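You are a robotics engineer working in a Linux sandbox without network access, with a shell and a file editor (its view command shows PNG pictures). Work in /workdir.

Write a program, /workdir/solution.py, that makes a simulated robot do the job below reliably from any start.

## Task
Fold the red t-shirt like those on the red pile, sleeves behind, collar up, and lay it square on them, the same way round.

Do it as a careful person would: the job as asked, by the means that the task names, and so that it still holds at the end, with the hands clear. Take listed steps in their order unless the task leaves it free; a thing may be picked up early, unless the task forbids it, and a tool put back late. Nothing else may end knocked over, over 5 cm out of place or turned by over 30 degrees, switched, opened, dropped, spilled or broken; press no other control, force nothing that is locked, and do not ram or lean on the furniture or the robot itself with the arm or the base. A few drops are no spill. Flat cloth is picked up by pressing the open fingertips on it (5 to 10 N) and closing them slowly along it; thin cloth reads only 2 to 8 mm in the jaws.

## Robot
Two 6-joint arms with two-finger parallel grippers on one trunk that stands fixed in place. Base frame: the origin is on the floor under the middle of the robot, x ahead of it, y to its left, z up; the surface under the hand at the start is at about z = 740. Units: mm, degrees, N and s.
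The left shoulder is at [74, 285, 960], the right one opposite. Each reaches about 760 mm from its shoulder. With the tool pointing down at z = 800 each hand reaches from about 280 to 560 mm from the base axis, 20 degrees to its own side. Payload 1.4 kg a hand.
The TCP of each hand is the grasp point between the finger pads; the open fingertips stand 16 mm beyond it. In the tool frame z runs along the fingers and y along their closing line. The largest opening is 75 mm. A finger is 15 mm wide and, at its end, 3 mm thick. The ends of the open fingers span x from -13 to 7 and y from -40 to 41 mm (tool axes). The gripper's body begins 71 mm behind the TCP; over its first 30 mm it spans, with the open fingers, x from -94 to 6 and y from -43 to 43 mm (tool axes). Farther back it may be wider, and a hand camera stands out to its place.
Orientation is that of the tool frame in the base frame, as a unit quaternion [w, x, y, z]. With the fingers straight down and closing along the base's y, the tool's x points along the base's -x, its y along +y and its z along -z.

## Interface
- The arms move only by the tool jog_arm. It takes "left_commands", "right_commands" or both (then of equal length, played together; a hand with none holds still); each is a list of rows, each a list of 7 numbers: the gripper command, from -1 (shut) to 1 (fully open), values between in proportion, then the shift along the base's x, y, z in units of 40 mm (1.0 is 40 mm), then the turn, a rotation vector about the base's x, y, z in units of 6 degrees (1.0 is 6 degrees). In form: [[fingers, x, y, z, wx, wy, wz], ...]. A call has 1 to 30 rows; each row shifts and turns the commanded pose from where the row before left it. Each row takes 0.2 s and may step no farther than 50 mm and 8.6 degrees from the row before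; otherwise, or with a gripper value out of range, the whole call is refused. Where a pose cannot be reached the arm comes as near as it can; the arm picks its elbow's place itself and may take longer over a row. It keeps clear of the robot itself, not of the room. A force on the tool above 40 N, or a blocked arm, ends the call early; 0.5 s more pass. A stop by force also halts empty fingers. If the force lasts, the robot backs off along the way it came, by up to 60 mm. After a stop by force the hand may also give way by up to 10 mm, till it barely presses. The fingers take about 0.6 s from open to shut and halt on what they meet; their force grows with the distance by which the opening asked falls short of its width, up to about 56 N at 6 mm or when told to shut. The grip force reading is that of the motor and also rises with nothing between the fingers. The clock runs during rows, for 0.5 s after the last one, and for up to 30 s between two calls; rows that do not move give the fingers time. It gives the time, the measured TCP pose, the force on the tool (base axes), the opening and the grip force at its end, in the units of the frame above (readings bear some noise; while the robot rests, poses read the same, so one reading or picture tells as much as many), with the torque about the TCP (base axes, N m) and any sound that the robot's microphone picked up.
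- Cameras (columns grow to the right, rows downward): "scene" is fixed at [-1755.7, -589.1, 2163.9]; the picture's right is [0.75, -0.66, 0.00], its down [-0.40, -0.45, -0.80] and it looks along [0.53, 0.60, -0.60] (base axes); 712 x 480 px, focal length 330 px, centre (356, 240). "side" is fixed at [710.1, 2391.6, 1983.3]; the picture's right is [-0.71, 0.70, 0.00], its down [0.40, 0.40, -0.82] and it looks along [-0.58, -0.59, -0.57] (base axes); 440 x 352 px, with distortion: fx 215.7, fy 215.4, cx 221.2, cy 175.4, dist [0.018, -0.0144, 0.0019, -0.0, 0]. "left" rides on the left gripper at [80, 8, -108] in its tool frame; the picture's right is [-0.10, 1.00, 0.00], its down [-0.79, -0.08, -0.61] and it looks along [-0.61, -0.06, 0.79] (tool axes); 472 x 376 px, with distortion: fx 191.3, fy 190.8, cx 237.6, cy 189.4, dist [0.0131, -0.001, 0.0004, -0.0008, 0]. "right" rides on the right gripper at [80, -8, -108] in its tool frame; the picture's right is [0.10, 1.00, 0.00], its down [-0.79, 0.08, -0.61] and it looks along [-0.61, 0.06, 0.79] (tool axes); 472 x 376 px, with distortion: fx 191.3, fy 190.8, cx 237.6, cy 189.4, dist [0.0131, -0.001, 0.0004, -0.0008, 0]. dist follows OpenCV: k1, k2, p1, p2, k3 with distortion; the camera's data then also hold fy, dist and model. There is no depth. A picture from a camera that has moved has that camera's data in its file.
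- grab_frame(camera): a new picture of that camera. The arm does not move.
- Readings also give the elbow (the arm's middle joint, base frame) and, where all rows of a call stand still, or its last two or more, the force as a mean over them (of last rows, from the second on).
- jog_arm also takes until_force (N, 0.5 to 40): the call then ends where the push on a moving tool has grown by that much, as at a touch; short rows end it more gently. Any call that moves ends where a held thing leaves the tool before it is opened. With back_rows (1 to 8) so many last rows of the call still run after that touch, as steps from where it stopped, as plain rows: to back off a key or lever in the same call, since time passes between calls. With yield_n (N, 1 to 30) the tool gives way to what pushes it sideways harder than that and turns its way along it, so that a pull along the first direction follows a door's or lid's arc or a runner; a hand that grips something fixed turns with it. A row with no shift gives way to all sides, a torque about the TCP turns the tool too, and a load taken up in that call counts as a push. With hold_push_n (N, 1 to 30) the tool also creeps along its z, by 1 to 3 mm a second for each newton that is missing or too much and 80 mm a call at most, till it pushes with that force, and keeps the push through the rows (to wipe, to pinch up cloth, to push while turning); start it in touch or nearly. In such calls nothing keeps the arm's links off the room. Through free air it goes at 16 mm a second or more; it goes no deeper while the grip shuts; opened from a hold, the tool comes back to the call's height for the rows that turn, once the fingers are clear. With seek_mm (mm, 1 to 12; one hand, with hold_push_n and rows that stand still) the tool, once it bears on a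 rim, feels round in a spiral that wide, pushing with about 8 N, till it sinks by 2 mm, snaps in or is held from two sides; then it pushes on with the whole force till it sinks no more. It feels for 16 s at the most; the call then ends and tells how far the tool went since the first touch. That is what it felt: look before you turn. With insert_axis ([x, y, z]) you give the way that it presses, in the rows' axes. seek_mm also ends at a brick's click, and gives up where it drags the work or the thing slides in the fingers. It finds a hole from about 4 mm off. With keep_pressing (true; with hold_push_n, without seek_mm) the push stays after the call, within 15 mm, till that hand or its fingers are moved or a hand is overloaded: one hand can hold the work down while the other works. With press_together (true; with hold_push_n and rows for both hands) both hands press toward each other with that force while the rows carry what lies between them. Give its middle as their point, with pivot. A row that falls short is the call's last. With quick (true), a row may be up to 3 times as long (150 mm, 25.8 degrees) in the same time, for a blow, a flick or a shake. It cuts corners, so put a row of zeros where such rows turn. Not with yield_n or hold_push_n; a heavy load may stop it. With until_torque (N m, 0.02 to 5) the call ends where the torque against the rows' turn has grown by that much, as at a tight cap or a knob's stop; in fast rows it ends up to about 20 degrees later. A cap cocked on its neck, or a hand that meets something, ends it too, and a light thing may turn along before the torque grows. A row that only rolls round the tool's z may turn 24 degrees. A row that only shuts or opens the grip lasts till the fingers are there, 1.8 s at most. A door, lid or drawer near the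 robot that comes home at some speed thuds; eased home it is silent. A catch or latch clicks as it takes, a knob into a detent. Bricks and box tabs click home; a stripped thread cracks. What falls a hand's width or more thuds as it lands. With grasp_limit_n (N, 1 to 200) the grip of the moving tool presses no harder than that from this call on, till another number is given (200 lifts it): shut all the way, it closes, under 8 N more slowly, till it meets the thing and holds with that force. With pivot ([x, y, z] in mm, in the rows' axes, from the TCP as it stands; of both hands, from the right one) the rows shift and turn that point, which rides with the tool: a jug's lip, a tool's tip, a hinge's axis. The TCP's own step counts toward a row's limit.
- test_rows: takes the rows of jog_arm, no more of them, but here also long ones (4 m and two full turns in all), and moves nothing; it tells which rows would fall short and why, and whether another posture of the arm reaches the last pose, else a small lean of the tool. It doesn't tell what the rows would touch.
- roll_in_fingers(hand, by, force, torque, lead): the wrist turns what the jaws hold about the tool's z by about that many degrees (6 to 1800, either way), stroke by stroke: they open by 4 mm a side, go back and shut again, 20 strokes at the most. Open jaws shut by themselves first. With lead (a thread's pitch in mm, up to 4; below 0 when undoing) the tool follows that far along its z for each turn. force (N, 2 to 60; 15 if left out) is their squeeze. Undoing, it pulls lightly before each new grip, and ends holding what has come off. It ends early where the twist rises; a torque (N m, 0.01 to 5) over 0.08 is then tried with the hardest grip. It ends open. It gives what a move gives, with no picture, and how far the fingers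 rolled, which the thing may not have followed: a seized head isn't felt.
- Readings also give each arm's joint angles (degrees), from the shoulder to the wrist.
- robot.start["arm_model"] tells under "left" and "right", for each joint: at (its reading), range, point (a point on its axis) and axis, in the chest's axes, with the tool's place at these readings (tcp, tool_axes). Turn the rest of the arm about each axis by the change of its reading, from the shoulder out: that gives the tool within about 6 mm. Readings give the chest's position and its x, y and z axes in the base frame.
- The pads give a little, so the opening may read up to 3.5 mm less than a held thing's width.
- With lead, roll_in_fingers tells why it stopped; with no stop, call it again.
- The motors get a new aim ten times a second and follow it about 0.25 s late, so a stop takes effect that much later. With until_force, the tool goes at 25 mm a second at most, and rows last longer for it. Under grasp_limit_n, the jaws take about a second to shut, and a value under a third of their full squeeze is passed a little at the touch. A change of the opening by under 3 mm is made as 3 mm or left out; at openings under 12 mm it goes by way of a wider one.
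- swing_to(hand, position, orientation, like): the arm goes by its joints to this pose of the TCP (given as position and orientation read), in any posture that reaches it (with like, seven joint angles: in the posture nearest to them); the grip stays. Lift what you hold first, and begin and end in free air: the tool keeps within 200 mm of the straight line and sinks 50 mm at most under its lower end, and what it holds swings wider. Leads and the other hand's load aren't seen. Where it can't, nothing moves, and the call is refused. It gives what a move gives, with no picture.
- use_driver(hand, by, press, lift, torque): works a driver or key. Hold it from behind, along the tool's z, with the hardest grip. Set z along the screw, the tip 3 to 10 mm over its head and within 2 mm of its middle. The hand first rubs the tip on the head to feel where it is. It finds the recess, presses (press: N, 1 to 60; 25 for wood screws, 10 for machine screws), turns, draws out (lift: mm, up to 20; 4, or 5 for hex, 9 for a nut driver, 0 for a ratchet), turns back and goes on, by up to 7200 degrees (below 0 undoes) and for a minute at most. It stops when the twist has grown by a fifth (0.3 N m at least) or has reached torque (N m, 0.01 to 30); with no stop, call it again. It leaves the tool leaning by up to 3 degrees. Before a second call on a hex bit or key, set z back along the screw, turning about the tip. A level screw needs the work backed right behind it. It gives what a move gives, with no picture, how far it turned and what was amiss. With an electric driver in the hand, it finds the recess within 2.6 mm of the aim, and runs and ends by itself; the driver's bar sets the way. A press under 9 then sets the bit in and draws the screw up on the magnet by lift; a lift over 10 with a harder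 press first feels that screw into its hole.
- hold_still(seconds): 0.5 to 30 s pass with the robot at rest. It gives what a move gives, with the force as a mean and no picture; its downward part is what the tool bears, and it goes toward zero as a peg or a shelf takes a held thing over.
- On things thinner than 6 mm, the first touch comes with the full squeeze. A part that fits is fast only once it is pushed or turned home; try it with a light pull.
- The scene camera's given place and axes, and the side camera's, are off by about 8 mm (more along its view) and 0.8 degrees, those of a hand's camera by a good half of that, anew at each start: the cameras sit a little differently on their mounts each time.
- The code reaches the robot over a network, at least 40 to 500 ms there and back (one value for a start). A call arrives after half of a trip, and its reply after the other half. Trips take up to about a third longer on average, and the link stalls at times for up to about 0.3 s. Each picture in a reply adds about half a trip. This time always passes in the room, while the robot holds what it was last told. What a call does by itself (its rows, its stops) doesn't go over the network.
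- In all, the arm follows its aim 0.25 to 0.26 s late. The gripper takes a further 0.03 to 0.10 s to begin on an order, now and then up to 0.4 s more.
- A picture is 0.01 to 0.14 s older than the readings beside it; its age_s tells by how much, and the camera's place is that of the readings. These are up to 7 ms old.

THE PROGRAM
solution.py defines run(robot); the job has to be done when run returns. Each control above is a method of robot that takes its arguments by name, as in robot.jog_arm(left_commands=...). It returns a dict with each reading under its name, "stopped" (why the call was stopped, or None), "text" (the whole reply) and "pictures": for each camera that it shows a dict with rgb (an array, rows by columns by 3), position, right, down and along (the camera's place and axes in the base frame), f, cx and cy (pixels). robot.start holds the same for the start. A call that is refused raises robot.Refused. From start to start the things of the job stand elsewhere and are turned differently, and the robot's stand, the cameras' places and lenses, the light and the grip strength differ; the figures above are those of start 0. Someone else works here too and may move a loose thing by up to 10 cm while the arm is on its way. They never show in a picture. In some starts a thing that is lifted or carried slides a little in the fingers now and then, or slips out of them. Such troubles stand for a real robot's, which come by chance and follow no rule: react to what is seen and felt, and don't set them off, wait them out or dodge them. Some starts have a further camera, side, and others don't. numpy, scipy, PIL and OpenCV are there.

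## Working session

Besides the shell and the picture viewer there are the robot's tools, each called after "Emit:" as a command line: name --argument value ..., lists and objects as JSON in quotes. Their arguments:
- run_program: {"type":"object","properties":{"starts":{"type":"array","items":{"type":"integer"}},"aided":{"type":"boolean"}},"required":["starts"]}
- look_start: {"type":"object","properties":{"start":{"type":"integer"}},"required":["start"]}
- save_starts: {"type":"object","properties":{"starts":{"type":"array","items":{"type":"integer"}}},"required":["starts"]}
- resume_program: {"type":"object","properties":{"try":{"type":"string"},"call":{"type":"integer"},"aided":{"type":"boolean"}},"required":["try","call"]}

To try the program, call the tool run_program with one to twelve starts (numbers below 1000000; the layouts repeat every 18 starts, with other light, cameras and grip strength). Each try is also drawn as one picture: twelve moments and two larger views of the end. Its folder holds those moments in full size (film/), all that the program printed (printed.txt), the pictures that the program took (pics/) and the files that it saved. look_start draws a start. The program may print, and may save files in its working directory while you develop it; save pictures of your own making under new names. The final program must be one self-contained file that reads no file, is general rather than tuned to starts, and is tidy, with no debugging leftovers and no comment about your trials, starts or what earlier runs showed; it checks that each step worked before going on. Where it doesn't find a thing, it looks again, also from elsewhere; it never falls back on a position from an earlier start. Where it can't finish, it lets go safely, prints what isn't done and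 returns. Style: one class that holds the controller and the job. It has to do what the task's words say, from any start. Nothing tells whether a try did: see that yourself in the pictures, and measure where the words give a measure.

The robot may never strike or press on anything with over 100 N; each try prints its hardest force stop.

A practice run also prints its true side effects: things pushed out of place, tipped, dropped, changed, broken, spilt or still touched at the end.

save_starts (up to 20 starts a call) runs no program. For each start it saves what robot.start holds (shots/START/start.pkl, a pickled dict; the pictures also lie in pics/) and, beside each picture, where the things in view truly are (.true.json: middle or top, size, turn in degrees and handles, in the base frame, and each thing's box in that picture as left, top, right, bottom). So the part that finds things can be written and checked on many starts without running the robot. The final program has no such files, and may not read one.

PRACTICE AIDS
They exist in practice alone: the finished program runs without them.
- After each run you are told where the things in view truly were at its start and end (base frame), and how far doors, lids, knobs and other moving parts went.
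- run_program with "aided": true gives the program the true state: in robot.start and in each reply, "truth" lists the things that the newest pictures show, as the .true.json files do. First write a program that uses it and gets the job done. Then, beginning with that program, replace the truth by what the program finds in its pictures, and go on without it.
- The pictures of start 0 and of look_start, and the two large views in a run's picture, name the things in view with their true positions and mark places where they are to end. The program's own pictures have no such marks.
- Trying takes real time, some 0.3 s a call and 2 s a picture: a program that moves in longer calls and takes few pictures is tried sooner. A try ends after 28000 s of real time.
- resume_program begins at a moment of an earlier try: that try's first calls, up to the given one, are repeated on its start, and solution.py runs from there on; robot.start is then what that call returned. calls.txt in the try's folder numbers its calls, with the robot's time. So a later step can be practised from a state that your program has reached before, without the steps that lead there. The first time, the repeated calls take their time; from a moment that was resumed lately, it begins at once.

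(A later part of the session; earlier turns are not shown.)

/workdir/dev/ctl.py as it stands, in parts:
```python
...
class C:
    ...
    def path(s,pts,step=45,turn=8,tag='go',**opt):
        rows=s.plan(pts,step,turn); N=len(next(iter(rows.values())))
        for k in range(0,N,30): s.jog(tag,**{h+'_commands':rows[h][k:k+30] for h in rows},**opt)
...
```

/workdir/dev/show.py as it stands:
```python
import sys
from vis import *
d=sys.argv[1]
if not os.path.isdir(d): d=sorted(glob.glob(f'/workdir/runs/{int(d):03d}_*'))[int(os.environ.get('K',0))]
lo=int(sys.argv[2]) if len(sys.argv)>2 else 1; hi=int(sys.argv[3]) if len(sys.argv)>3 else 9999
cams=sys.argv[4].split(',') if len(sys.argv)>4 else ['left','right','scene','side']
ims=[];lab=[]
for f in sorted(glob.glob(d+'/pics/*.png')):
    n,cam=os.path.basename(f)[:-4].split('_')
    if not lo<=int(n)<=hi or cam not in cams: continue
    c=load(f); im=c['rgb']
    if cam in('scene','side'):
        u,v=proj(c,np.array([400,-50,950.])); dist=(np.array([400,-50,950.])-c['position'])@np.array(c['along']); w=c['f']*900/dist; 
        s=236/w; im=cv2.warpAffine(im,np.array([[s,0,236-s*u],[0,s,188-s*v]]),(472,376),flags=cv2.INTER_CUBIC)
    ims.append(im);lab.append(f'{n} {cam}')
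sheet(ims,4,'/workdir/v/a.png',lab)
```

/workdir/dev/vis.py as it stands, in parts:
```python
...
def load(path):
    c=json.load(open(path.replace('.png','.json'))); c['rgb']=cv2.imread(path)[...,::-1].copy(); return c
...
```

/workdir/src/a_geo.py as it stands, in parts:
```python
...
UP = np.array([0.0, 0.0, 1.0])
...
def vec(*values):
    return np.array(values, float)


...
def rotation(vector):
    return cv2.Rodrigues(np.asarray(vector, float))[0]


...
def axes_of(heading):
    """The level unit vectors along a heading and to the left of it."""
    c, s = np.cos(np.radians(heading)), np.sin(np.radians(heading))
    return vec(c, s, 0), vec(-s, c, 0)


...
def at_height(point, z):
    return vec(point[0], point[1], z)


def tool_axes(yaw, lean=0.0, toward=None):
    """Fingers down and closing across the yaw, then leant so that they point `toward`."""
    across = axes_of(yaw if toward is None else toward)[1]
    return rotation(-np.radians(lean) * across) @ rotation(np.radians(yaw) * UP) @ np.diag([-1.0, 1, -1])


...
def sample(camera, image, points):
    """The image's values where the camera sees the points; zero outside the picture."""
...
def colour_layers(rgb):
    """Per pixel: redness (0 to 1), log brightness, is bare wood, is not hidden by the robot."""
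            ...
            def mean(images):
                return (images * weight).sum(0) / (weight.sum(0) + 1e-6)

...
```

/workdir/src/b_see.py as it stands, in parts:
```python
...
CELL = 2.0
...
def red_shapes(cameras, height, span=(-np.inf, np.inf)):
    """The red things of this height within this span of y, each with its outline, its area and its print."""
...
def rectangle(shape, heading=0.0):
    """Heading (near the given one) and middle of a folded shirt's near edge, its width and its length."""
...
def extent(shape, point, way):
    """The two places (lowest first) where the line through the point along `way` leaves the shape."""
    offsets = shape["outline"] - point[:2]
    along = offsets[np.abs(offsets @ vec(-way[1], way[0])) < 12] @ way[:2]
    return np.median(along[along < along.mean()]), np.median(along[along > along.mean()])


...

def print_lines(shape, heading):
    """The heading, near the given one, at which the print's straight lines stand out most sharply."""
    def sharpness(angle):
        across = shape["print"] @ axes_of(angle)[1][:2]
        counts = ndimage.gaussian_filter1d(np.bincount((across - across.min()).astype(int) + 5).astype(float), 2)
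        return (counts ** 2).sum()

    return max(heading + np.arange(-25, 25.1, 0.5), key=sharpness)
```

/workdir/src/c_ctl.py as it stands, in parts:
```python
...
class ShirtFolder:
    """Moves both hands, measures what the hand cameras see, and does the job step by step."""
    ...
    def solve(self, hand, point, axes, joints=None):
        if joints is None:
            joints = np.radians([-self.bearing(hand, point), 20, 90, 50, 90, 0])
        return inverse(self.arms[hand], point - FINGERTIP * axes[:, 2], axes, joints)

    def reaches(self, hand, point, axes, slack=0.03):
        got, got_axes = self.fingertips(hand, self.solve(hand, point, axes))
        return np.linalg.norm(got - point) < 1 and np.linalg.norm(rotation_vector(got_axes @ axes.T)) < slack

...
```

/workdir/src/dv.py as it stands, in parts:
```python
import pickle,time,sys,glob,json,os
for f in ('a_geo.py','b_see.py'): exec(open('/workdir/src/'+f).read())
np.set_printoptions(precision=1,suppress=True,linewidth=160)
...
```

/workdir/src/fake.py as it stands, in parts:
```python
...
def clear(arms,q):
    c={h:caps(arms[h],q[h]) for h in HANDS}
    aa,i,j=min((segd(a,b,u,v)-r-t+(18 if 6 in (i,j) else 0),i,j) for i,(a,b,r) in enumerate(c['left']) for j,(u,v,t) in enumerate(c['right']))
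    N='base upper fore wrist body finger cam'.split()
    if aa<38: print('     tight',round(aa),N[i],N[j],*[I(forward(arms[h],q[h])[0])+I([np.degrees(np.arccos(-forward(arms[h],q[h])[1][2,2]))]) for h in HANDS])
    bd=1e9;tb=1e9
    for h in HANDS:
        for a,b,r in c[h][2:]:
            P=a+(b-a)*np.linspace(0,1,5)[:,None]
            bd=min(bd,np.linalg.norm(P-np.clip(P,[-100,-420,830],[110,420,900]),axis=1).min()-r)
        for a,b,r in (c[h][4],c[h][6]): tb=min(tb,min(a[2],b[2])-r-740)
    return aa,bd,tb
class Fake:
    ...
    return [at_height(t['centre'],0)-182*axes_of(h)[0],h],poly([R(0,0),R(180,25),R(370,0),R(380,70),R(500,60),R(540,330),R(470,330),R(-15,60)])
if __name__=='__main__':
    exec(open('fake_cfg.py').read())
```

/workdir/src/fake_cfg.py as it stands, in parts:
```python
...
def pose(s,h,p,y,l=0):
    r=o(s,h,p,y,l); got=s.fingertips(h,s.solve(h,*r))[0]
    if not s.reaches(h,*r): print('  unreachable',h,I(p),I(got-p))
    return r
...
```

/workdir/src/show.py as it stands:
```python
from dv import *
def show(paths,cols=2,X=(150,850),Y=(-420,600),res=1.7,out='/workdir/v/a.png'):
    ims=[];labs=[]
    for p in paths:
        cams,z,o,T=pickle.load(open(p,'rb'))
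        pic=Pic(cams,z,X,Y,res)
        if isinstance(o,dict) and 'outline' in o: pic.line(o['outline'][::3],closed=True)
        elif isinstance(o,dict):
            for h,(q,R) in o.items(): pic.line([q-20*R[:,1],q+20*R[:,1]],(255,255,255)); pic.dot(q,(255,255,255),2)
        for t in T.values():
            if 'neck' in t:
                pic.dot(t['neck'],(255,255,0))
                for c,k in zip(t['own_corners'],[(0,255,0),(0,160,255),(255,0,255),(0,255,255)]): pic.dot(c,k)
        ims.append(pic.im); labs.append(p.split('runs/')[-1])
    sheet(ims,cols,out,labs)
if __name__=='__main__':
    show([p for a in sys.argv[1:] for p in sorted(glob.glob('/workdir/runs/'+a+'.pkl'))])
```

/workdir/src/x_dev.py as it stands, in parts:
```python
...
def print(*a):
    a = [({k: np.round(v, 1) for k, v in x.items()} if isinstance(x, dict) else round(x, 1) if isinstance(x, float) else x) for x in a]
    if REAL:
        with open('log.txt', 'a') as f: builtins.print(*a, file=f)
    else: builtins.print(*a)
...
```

View /workdir/v/b.png

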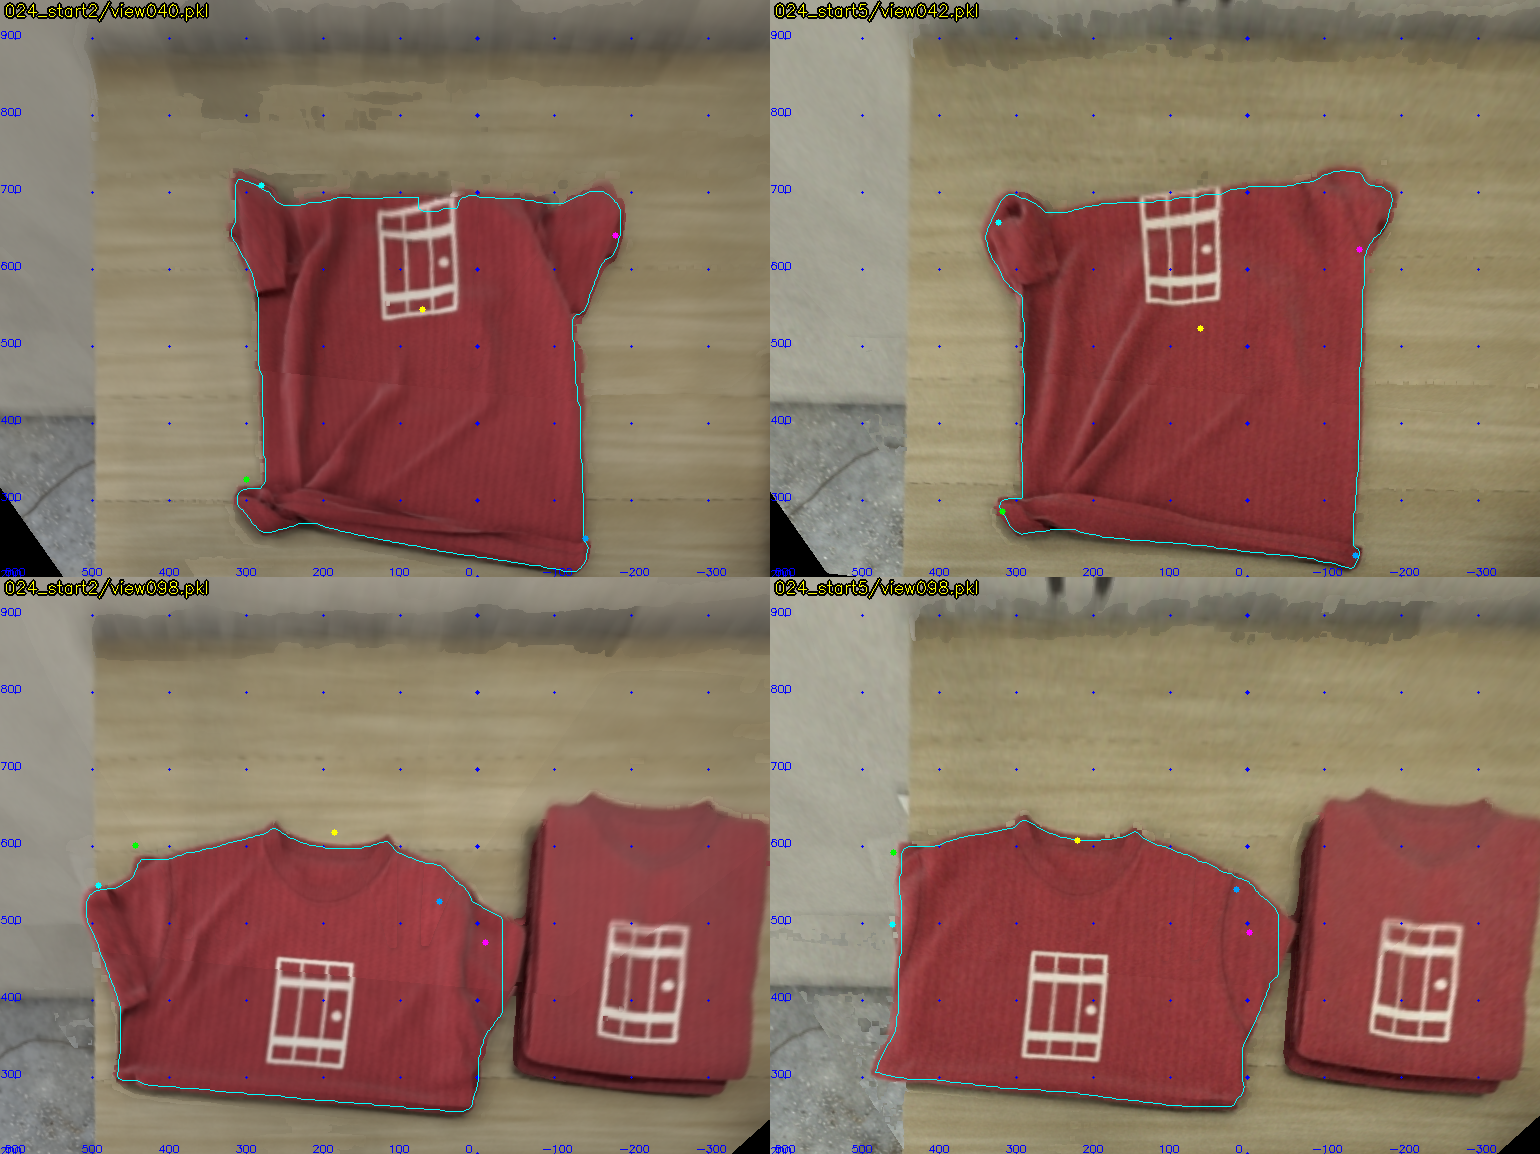

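```bash
cd /workdir/src; cat fake_cfg.py; cat > /tmp/c1.py <<'E'
import sys; sys.argv=['x','2']
src=open('/workdir/src/fake.py').read().split("if __name__")[0].replace("if aa<38: print","if 0: print"); exec(src)
f=Fake(2); d=ShirtFolder(f)
def cl(pl,pr):
    q={'left':d.solve('left',*pl),'right':d.solve('right',*pr)}
    ok=d.reaches('left',*pl) and d.reaches('right',*pr)
    return f"{clear(d.arms,q)[0]:4.0f}{' ' if ok else '!'}"
al,le=axes_of(-5)
for far in (225,245):
  near=vec(282,105,740); fp=near+(far-16)*al+10*le
  print('far',far,fp,[ (l) for l in range(0,50,3) if d.reaches('right',fp-15*UP,tool_axes(-5,l)) and d.reaches('right',fp+12*UP,tool_axes(-5,l))][:1])
  for ly in (-5,5,15):
    for ry in (-5,10,25,40):
      print(' left',ly,'right',ry,*[cl((near,tool_axes(ly)),(fp+8*al+12*UP,tool_axes(ry,l,tw))) for tw in (38,60) for l in (25,35,45)])
print('end of lay')
for far in (225,245):
  near=vec(298,-305,800); fp=near+(far-8)*al+10*le
  for ly in (-5,15):
    for ry in (-5,10,25,40):
      pl=d.pose('left',near,ly,45)
      print(' left',ly,'right',ry,*[cl(pl,(fp,rotation(np.radians(t)*al)@tool_axes(ry,l))) for l in (0,12) for t in (0,30,45,60,70)])
print('hang')
for far in (225,245):
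 for near in (vec(330,20,1320),vec(320,-220,1330),vec(318,-36,1065),vec(310,-180,835)):
  fp=near+(far-8)*axes_of(-20 if near[2]>1200 else -6)[0]
  for ly in (-5,15):
      pl=d.pose('left',near,ly,45 if near[2]<1200 else 0)
      print(near,' left',ly,*[cl(pl,d.pose('right',fp,ry,l)) for l in (0,30) for ry in (-5,10,25,40)])
E
python3 /tmp/c1.py
```

```text
f=Fake(int(sys.argv[1])); pile,heap=scene(f); stage=[]
G['red_shapes']=lambda c,z,*a:[placed(*pile,PILE),heap if not stage else stage[-1]]
G['fit_errors']=lambda c,d,s:s*0
Dev.picture=lambda s,h:{'position':s.aimed(h)[0],'right':UP,'down':UP,'along':UP}
Dev.survey=ShirtFolder.survey; Dev.calibrate=ShirtFolder.calibrate
def wrap(name,after):
    o=getattr(ShirtFolder,name)
    def w(s,*a): print('--',name,round(f.t)); r=o(s,*a); after(*a); return r
    setattr(Dev,name,w)
wrap('spread_out',lambda h,y:stage.append(placed(vec(207,y,0),0,[(0,-222),(520,-222),(520,222),(0,222)],335)))
wrap('fold_hem',lambda s,y:stage.append(placed(vec(274,y+10,0),-5,HALF)))
wrap('push',lambda p,tr,tu:pile.__setitem__(slice(0,2),[p['foot']+tr+184*(axes_of(p['heading'])[0]-axes_of(p['heading']+tu)[0]),p['heading']+tu]))
wrap('onto_pile',lambda *a:0)
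o=ShirtFolder.pose
def pose(s,h,p,y,l=0):
    r=o(s,h,p,y,l); got=s.fingertips(h,s.solve(h,*r))[0]
    if not s.reaches(h,*r): print('  unreachable',h,I(p),I(got-p))
    return r
Dev.pose=pose
Dev.stretch=lambda s:np.linalg.norm(s.aimed('left')[0]-s.aimed('right')[0])+12
t=time.time(); G['run'](f); print('sim',round(f.t),'cpu',round(time.time()-t))
far 225 [491.1  96.7 740. ] [27]
 left -5 right -5    1    -1     8    20    23    29 
 left -5 right 10   14    16    27    33    38    48 
 left -5 right 25   33    35    29    51    58    68 
 left -5 right 40   30    25    19    55    64    68 
 left 5 right -5    5     4    13    24    28    36 
 left 5 right 10   20    22    33    39    44    54 
 left 5 right 25   39    40    33    57    64    74 
 left 5 right 40   36    30    23    61    70    71 
 left 15 right -5   11    11    19    30    35    42 
 left 15 right 10   26    29    39    45    51    61 
 left 15 right 25   46    47    39    64    71    81 
 left 15 right 40   43    36    28    68    76    76 
far 245 [511.  95. 740.] [33]
 left -5 right -5   20    16    20    37    39    44 
 left -5 right 10   31    31    38    48!   53    60 
 left -5 right 25   48    50    46    65!   72    80 
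 left -5 right 40   42!   40    35    66!   76    84 
 left 5 right -5   23    20    25    41    44    49 
 left 5 right 10   36    36    44    53!   58    66 
 left 5 right 25   54    55    50    70!   78    86 
 left 5 right 40   47!   45    40    72!   83    89 
 left 15 right -5   28    26    31    46    50    55 
 left 15 right 10   41    42    50    59!   65    73 
 left 15 right 25   60    61    56    77!   84    93 
 left 15 right 40   54!   51    46    79!   89    95 
end of lay
 left -5 right -5   82    95    91    91!   93!   61    94   104   104   104 
 left -5 right 10   80    96    93    93!   95!   79   104   104   104   104 
 left -5 right 25   80    98    97    95!   98!  103   104   104   104   104 
 left -5 right 40   82   101   102    98   101!  104   104   104   104   104!
 left 15 right -5   81    84    81    80!   80!   70    88    88    89    88 
 left 15 right 10   80    85    82    81!   81!   87    88    88    89    87 
 left 15 right 25   81    86    84    82!   83!   87    88    88    89    86 
 left 15 right 40   82    87    86    83    85!   87    88    88    89    86!
 left -5 right -5   62    79    85!   88!   88!   78   104   104   104   101 
 left -5 right 10   60    79    84!   88!   88!   94   104   104   104    99 
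 left -5 right 25   62    83    83    87!   88!  102   104   104   104    97 
 left -5 right 40   66    88    87    91!   94!  101   104   104   103    97!
 left 15 right -5   72    76    78!   78!   78!   86    88    88    88    84 
 left 15 right 10   72    76    77!   78!   78!   87    88    88    88    83 
 left 15 right 25   73    79    77    78!   78!   87    88    88    87    82 
 left 15 right 40   75    82    79    80!   81!   87    88    88    85    82!
hang
[ 330.   20. 1320.]  left -5  109   122   111   100   109   122   111   100 
[ 330.   20. 1320.]  left 15  109   121   111    99   109   121   111    99 
[ 320. -220. 1330.]  left -5   57    50    47    42    57    50    47    42 
[ 320. -220. 1330.]  left 15   56    49    47    41    56    49    47    41 
[ 318.  -36. 1065.]  left -5   77    88   105    95    77    88   105    95 
[ 318.  -36. 1065.]  left 15   77    88   105   104    77    88   105   104 
[ 310. -180.  835.]  left -5   96    98    94    91    60    77    97    90 
[ 310. -180.  835.]  left 15  105   113   109   106    68    86   106    98 
[ 330.   20. 1320.]  left -5  128   131   121   109   128   131   121   109 
[ 330.   20. 1320.]  left 15  128   130   120   108   128   130   120   108 
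[ 320. -220. 1330.]  left -5   53    47    41    35    53    47    41    35 
[ 320. -220. 1330.]  left 15   52    46    41    34    52    46    41    34 
[ 318.  -36. 1065.]  left -5   91   102   110   102    91   102   110   102 
[ 318.  -36. 1065.]  left 15   92   102   119   117    92   102   119   117 
[ 310. -180.  835.]  left -5  104   101    97    98    74    90   109   106 
[ 310. -180.  835.]  left 15  113   116   112   113    81    98   118   114 
```

```bash
cd /workdir/src; python3 - <<'E'
import pickle,glob
for p in ['026_start2/view127','025_start7/view116','024_start2/view098','024_start5/view042']:
    T=pickle.load(open(f'../runs/{p}.pkl','rb'))[3]
    for t in T.values(): print(p,t)
E
cat ../runs/026_start2/printed.txt; tail -5 ../runs/026_start2/calls.txt; ls ../runs; ls ../runs/*/hover*.pkl | wc -l
```

```text
026_start2/view127 {'name': 'red t-shirt', 'centre': [443.0, -199.0, 792.0], 'corners': [[588.0, -336.0, 793.0], [624.0, -61.0, 782.0], [305.0, -43.0, 794.0], [285.0, -329.0, 794.0]], 'top_z': 823.0, 'own_corners': [[575.0, -183.0, 781.0], [526.0, -322.0, 795.0], [503.0, -219.0, 783.0], [485.0, -231.0, 780.0]], 'lies_open': 0.3, 'neck': [626.0, -194.0, 781.0]}
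026_start2/view127 {'name': 'folded red t-shirt', 'centre': [483.0, -203.0, 769.0], 'size': [286.0, 372.0, 20.0], 'yaw': -95.0, 'tilt': 0, 'foot_top_z': [760.0, 779.0]}
026_start2/view127 {'name': 'folded red t-shirt', 'centre': [484.0, -210.0, 749.0], 'size': [286.0, 372.0, 20.0], 'yaw': -96.0, 'tilt': 0, 'foot_top_z': [736.0, 762.0]}
025_start7/view116 {'name': 'red t-shirt', 'centre': [446.0, -189.0, 794.0], 'corners': [[569.0, -338.0, 799.0], [630.0, -66.0, 790.0], [288.0, -71.0, 805.0], [288.0, -295.0, 802.0]], 'top_z': 827.0, 'own_corners': [[566.0, -209.0, 781.0], [540.0, -285.0, 784.0], [500.0, -188.0, 797.0], [505.0, -192.0, 780.0]], 'lies_open': 0.27, 'neck': [626.0, -191.0, 781.0]}
025_start7/view116 {'name': 'folded red t-shirt', 'centre': [481.0, -200.0, 769.0], 'size': [286.0, 372.0, 20.0], 'yaw': -94.0, 'tilt': 0, 'foot_top_z': [760.0, 779.0]}
025_start7/view116 {'name': 'folded red t-shirt', 'centre': [484.0, -206.0, 749.0], 'size': [286.0, 372.0, 20.0], 'yaw': -96.0, 'tilt': 0, 'foot_top_z': [736.0, 762.0]}
024_start2/view098 {'name': 'red t-shirt', 'centre': [438.0, 217.0, 748.0], 'corners': [[498.0, -58.0, 754.0], [601.0, 444.0, 742.0], [308.0, 469.0, 749.0], [262.0, 12.0, 751.0]], 'top_z': 772.0, 'own_corners': [[601.0, 444.0, 742.0], [529.0, 49.0, 742.0], [475.0, -11.0, 741.0], [550.0, 492.0, 759.0]], 'lies_open': 0.48, 'neck': [618.0, 186.0, 742.0]}
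024_start2/view098 {'name': 'folded red t-shirt', 'centre': [483.0, -203.0, 769.0], 'size': [286.0, 372.0, 20.0], 'yaw': -95.0, 'tilt': 0, 'foot_top_z': [760.0, 779.0]}
024_start2/view098 {'name': 'folded red t-shirt', 'centre': [484.0, -210.0, 749.0], 'size': [286.0, 372.0, 20.0], 'yaw': -96.0, 'tilt': 0, 'foot_top_z': [736.0, 762.0]}
024_start5/view042 {'name': 'red t-shirt', 'centre': [502.0, 85.0, 751.0], 'corners': [[682.0, -181.0, 751.0], [674.0, 316.0, 750.0], [242.0, 300.0, 761.0], [207.0, -140.0, 747.0]], 'top_z': 790.0, 'own_corners': [[286.0, 319.0, 742.0], [229.0, -140.0, 759.0], [626.0, -146.0, 742.0], [662.0, 323.0, 742.0]], 'lies_open': 0.59, 'neck': [524.0, 61.0, 742.0]}
024_start5/view042 {'name': 'folded red t-shirt', 'centre': [413.0, -582.0, 769.0], 'size': [286.0, 372.0, 20.0], 'yaw': -82.0, 'tilt': 0, 'foot_top_z': [760.0, 779.0]}
024_start5/view042 {'name': 'folded red t-shirt', 'centre': [416.0, -570.0, 749.0], 'size': [286.0, 372.0, 20.0], 'yaw': -84.0, 'tilt': 0, 'foot_top_z': [736.0, 762.0]}
123 232.4 s grab_frame
124 234.3 s jog_arm
125 234.4 s grab_frame
126 236.1 s jog_arm
127 236.2 s grab_frame
002_start0
003_start3
004_start0
005_start0
005_start12
005_start3
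005_start8
006_start12
006_start3
006_start8
007_start12
007_start3
007_start8
008_start0
008_start12
008_start3
008_start8
009_start0
009_start1
009_start10
009_start12
009_start3
009_start5
009_start8
009_start9
010_start0
010_start10
010_start3
010_start8
011_start3
012_start0
013_start10
013_start12
013_start3
013_start8
014_start3
016_start12
016_start3
016_start7
016_start9
017_start10
017_start3
017_start5
017_start9
018_start8
019_start0
019_start10
019_start3
019_start8
020_start0
020_start10
020_start3
020_start9
021_start0
021_start3
022_start0
022_start10
022_start3
022_start9
023_start2
023_start5
023_start7
023_start9
024_start2
024_start5
024_start7
024_start9
025_start7
026_start2
49
```

```bash
cd /workdir/src; python3 - <<'E'
from dv import *
for r in sorted(glob.glob('/workdir/runs/0[12]*')):
    for p in sorted(glob.glob(r+'/view*.pkl')):
        cams,z,o,T=pickle.load(open(p,'rb'))
        t=T.get(('f',True))
        if not t or not isinstance(o,dict) or 'outline' not in o or z!=776: continue
        al,le=axes_of(t['yaw']+90); d=o['outline']-np.array(t['centre'][:2]); u,v=d@al[:2],d@le[:2]
        if np.ptp(v)>300: continue
        q=o['print']-np.array(t['centre'][:2])
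        print(p[14:],t['centre'][:2],'near %.0f tips %.0f  v %.0f %.0f  print u %.0f %.0f v %.0f %.0f'%(np.median(u[(abs(v)<90)&(u<0)]),u.max(),np.median(v[(abs(u)<100)&(v<0)]),np.median(v[(abs(u)<100)&(v>0)]),*np.percentile(q@al[:2],[1,99]),*np.percentile(q@le[:2],[1,99])))
E
```

```text
020_start0/view071.pkl [495.0, -555.0] near -185 tips 156  v -135 132  print u -145 4 v -52 48
020_start0/view081.pkl [500.0, -374.0] near -186 tips 155  v -135 129  print u -145 4 v -52 48
020_start10/view071.pkl [486.0, -451.0] near -178 tips 162  v -134 133  print u -137 10 v -51 49
020_start10/view080.pkl [482.0, -321.0] near -179 tips 162  v -134 131  print u -136 10 v -50 50
020_start10/view089.pkl [479.0, -193.0] near -179 tips 164  v -131 134  print u -136 11 v -45 55
020_start3/view071.pkl [464.0, -454.0] near -186 tips 153  v -140 129  print u -145 0 v -56 44
020_start3/view081.pkl [473.0, -324.0] near -185 tips 153  v -139 128  print u -143 1 v -55 48
020_start3/view091.pkl [478.0, -184.0] near -185 tips 155  v -136 132  print u -144 3 v -50 48
020_start9/view071.pkl [561.0, -520.0] near -199 tips 136  v -146 121  print u -162 -14 v -59 41
020_start9/view081.pkl [540.0, -356.0] near -194 tips 141  v -145 121  print u -157 -10 v -59 40
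020_start9/view091.pkl [506.0, -184.0] near -191 tips 147  v -142 125  print u -152 -5 v -55 44
022_start0/view061.pkl [495.0, -555.0] near -185 tips 157  v -136 130  print u -146 4 v -54 48
022_start0/view070.pkl [492.0, -441.0] near -184 tips 157  v -137 130  print u -145 4 v -51 47
022_start0/view080.pkl [480.0, -317.0] near -184 tips 158  v -136 131  print u -143 5 v -52 49
022_start10/view061.pkl [486.0, -451.0] near -177 tips 162  v -135 132  print u -136 10 v -50 49
022_start10/view070.pkl [487.0, -328.0] near -180 tips 162  v -136 131  print u -137 11 v -50 50
022_start3/view063.pkl [464.0, -454.0] near -186 tips 153  v -140 128  print u -145 0 v -55 45
022_start3/view073.pkl [471.0, -329.0] near -185 tips 152  v -140 127  print u -144 1 v -55 46
022_start9/view061.pkl [561.0, -520.0] near -199 tips 134  v -146 120  print u -163 -14 v -59 40
023_start2/view063.pkl [370.0, -538.0] near -192 tips 159  v -133 137  print u -146 -3 v -49 52
023_start2/view072.pkl [396.0, -436.0] near -197 tips 157  v -132 136  print u -148 -3 v -47 53
023_start2/view081.pkl [432.0, -326.0] near -196 tips 153  v -130 138  print u -150 -4 v -47 55
023_start2/view090.pkl [468.0, -204.0] near -197 tips 150  v -130 137  print u -152 -4 v -45 56
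023_start5/view062.pkl [413.0, -582.0] near -181 tips 168  v -144 128  print u -137 9 v -60 42
024_start2/view061.pkl [370.0, -538.0] near -194 tips 157  v -134 137  print u -146 -4 v -50 51
024_start2/view071.pkl [408.0, -428.0] near -197 tips 156  v -134 134  print u -149 -3 v -48 51
024_start2/view081.pkl [444.0, -320.0] near -195 tips 151  v -131 136  print u -150 -5 v -47 54
024_start5/view062.pkl [413.0, -582.0] near -181 tips 168  v -143 128  print u -137 10 v -60 42
024_start5/view071.pkl [446.0, -457.0] near -182 tips 166  v -141 125  print u -138 10 v -57 43
024_start5/view081.pkl [457.0, -334.0] near -182 tips 165  v -140 126  print u -137 10 v -57 45
024_start7/view062.pkl [477.0, -374.0] near -192 tips 153  v -135 135  print u -149 -5 v -49 49
024_start7/view071.pkl [479.0, -291.0] near -192 tips 155  v -136 132  print u -149 -3 v -49 48
024_start9/view061.pkl [561.0, -520.0] near -199 tips 135  v -146 120  print u -162 -15 v -59 40
```

```bash
cd /workdir; ls start0 start0/pics; python3 - <<'E'
import cv2,numpy as np
a=cv2.imread('start0/pics/000_scene.png'); b=cv2.imread('start0/pics/000_side.png'); c=cv2.imread('start0/pics/000_right.png')
print(a.shape,b.shape,c.shape)
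H=700
cv2.imwrite('v/a.png',np.hstack([cv2.resize(x,(int(x.shape[1]*H/x.shape[0]),H),interpolation=cv2.INTER_CUBIC) for x in (a[80:330,380:712],c)]))
E
```

```text
start0:
pics

start0/pics:
000_left.json
000_left.png
000_right.json
000_right.png
000_scene.json
000_scene.png
000_side.json
000_side.png
(480, 712, 3) (352, 440, 3) (376, 472, 3)
```

View /workdir/v/a.png

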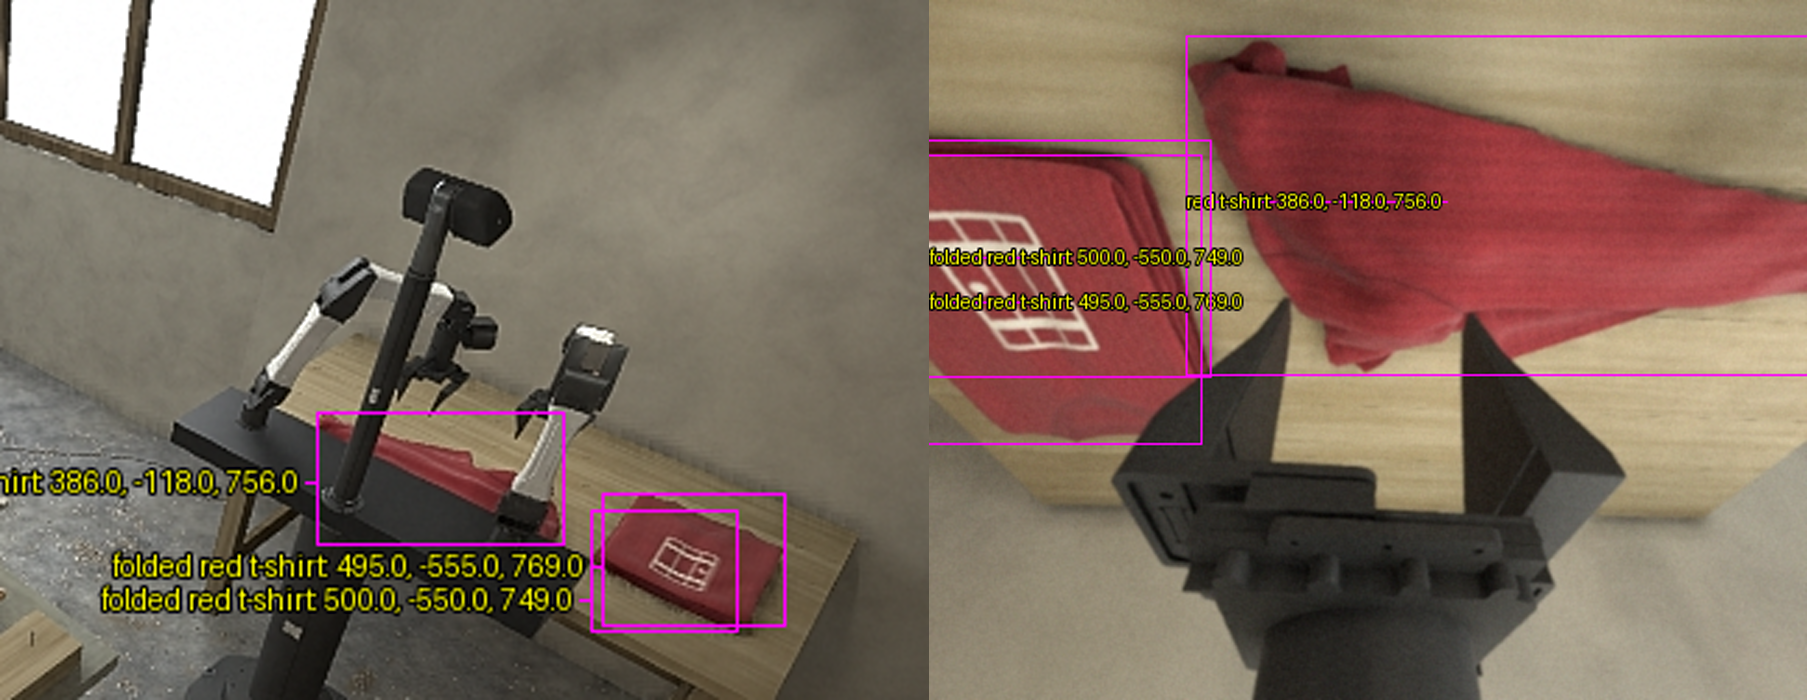

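```bash
cd /workdir/src; mkdir -p old; cp *.py old/; python3 - <<'E'
import re
s=open('b_see.py').read()
i=s.index('\n\ndef print_lines'); open('print_lines.txt','w').write(s[i:]); s=s[:i]
s+='''

def print_start(shape, along):
    """Where the print begins, measured along this direction."""
    return np.percentile(shape["print"] @ along[:2], 3)


def stage_of(shape):
    """How the shirt lies: "spread" or "halved" (both face up, collar away from the robot), or in a "heap"."""
    box = rectangle(shape)
    if len(shape["print"]) * CELL ** 2 < 1200 or abs(box["heading"]) > 20:
        return "heap"
    along, left = axes_of(box["heading"])
    below_print = print_start(shape, along) - box["foot"] @ along
    low, high = extent(shape, at_height(shape["print"].mean(0), 0) - 90 * along, left)
    if min(-low, high) > 150 and 15 < below_print < 110 and 320 < box["length"] < 410:
        return "halved"
    return "spread" if min(-low, high) > 150 and 220 < below_print < 400 else "heap"


def still_there(cameras, shape, height):
    """Whether these close pictures show the shape's edge where it was."""
    outline = shape["outline"]
    steps = (np.roll(outline, -8, 0) - np.roll(outline, 8, 0))[::8]
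    outward = 18 * steps[:, ::-1] * [1, -1] / np.linalg.norm(steps, axis=1)[:, None]
    points = np.insert([outline[::8] - outward, outline[::8] + outward], 2, height, axis=2)
    votes = []
    for camera in cameras:
        inside, outside = sample(camera, colour_layers(camera["rgb"]), points)
        rays = points[1] - camera["position"]
        clear = (inside[:, 3] > 0.99) & (outside[:, 3] > 0.99) & (-rays[:, 2] > 0.55 * np.linalg.norm(rays, axis=1))
        votes += list(((inside[:, 0] > 0.5) & (outside[:, 0] < 0.5))[clear])
    return len(votes) < 10 or np.mean(votes) > 0.55
'''
open('b_see.py','w').write(s)
E
python3 - <<'E'
import sys; sys.path.insert(0,'/workdir/src')
from dv import *
for r in sorted(glob.glob('/workdir/runs/02*'))+sorted(glob.glob('/workdir/runs/019*')):
    out=[];last=None
    for p in sorted(glob.glob(r+'/view*.pkl')+glob.glob(r+'/hover*.pkl'),key=lambda p:p[-7:]):
        cams,z,o,T=pickle.load(open(p,'rb'))
        if 'view' in p:
            if o is None: o=max(red_shapes(cams,744),key=lambda s:s['area'][:,1].mean())
            if z>760: continue
            last=o,z; out.append(p[-7:-4]+':'+stage_of(o))
        elif last:
            res=[]
            for d in ((0,0),(15,0),(0,-25),(30,30),(-50,0),(0,80)):
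                sh={'outline':last[0]['outline']+d}; res.append('01'[int(still_there(cams,sh,last[1]))])
            out.append(''.join(res))
    print(r[14:],*out)
E
```

```text
020_start0 000:heap 111000 040:spread 110010 064:heap
020_start10 000:heap 101000 041:spread 110010 064:halved 096:halved 111000
020_start3 000:heap 111000 042:spread 110010 064:halved 098:halved 110000
020_start9 000:heap 111000 040:spread 110010 064:halved 098:heap 110000
021_start0
021_start3
022_start0 000:heap 111000 040:spread 110010 097:halved 111000
022_start10 000:heap 101000 039:spread 110010 086:halved 111000
022_start3 000:heap 111000 041:spread 110010 090:halved 101000
022_start9 000:heap 111000 040:spread 110010 098:halved 000000 000000
023_start2 000:heap 111000 042:spread 110010 097:halved 111000
023_start5 000:heap 111000 041:spread 110010
023_start7 000:heap 111000
023_start9 000:heap 111000 041:heap 000001
024_start2 000:heap 111000 040:spread 110000 098:halved 111000
024_start5 000:heap 111000 042:spread 110000 098:halved 111001
024_start7 000:heap 111000 041:spread 110010 087:halved 111000
024_start9 000:heap 101000 040:spread 110010 108:halved 101000
025_start7
026_start2
019_start0 000:heap 111000 040:heap 110000 060:heap 000000
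019_start10 000:heap
019_start3 000:heap
019_start8 000:heap
```

```bash
cd /workdir/src; python3 show.py 020_start0/view064 020_start9/view098 023_start9/view041 019_start0/view040; sed -i 's/outward = 18 \*/outward = 12 */' b_see.py; python3 - <<'E'
import sys; sys.path.insert(0,'/workdir/src')
from dv import *
exec(open('b_see.py').read().replace('return len(votes) < 10 or np.mean(votes) > 0.55','return np.mean(votes)'))
for r in sorted(glob.glob('/workdir/runs/02[0-4]*')):
    out=[];last=None
    for p in sorted(glob.glob(r+'/view*.pkl')+glob.glob(r+'/hover*.pkl'),key=lambda p:p[-7:]):
        cams,z,o,T=pickle.load(open(p,'rb'))
        if 'view' in p:
            if o is None: o=max(red_shapes(cams,744),key=lambda s:s['area'][:,1].mean())
            if z>760: continue
            last=o,z
        elif last:
            out.append(' '.join('%3.0f'%(100*still_there(cams,{'outline':last[0]['outline']+d},last[1])) for d in ((0,0),(20,0),(-20,0),(0,-25),(-50,0),(0,60)))+' |')
    print(r[14:].ljust(12),*out)
E
```

```text
020_start0   100   9  13  77   5  27 |  97  72  77  10  52   3 |
020_start10   78   6  42  59   6  33 |  96  68  83   7  71   0 | 100  40  44  55  39  42 |
020_start3   100   4  14  49   5  16 | 100  88  85   6  68   4 | 100  33  51  54  41  49 |
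020_start9   100  13  19  74   5  33 |  95  76  72  14  49  11 |  98  32  59  50  41   8 |
021_start0  
021_start3  
022_start0   100   9  11  79   5  26 |  92  56  68  20  57  11 |  92   8  35  63  10  33 |
022_start10   76   5  17  56  18  32 |  88  70  63  19  52  12 | 100  21  47  53  23  51 |
022_start3   100   6  13  49   6  16 |  87  65  65   8  45   9 |  91   4  13  59   6  42 |
022_start9   100  12  17  74   5  31 |  97  79  77   8  60   7 |  32   0   7  34   0  10 |   0   3   0   0   0  18 |
023_start2   100  12  14  80   4  47 |  94  79  66  13  54   8 | 100  31  41  55  20  45 |
023_start5   100   6  16  55   4  15 |  93  67  68  12  49   8 |
023_start7    98   7  16  77   9  41 |
023_start9   100  10  21  57   6  31 |   9   9   0  14   0 100 |
024_start2   100  11  13  81   5  40 |  91  60  63  15  47  12 |  99  15  40  48  14  52 |
024_start5   100   5  14  57   3  16 |  96  73  68  12  49   9 | 100  13  40  65  16  58 |
024_start7    85  14  14  70   7  43 |  83  63  75   9  53   9 |  96  10  40  71  16  58 |
024_start9    83  36  17  39   6  37 |  92  73  71  11  49   7 |  57   0   5  52   1  42 |
```

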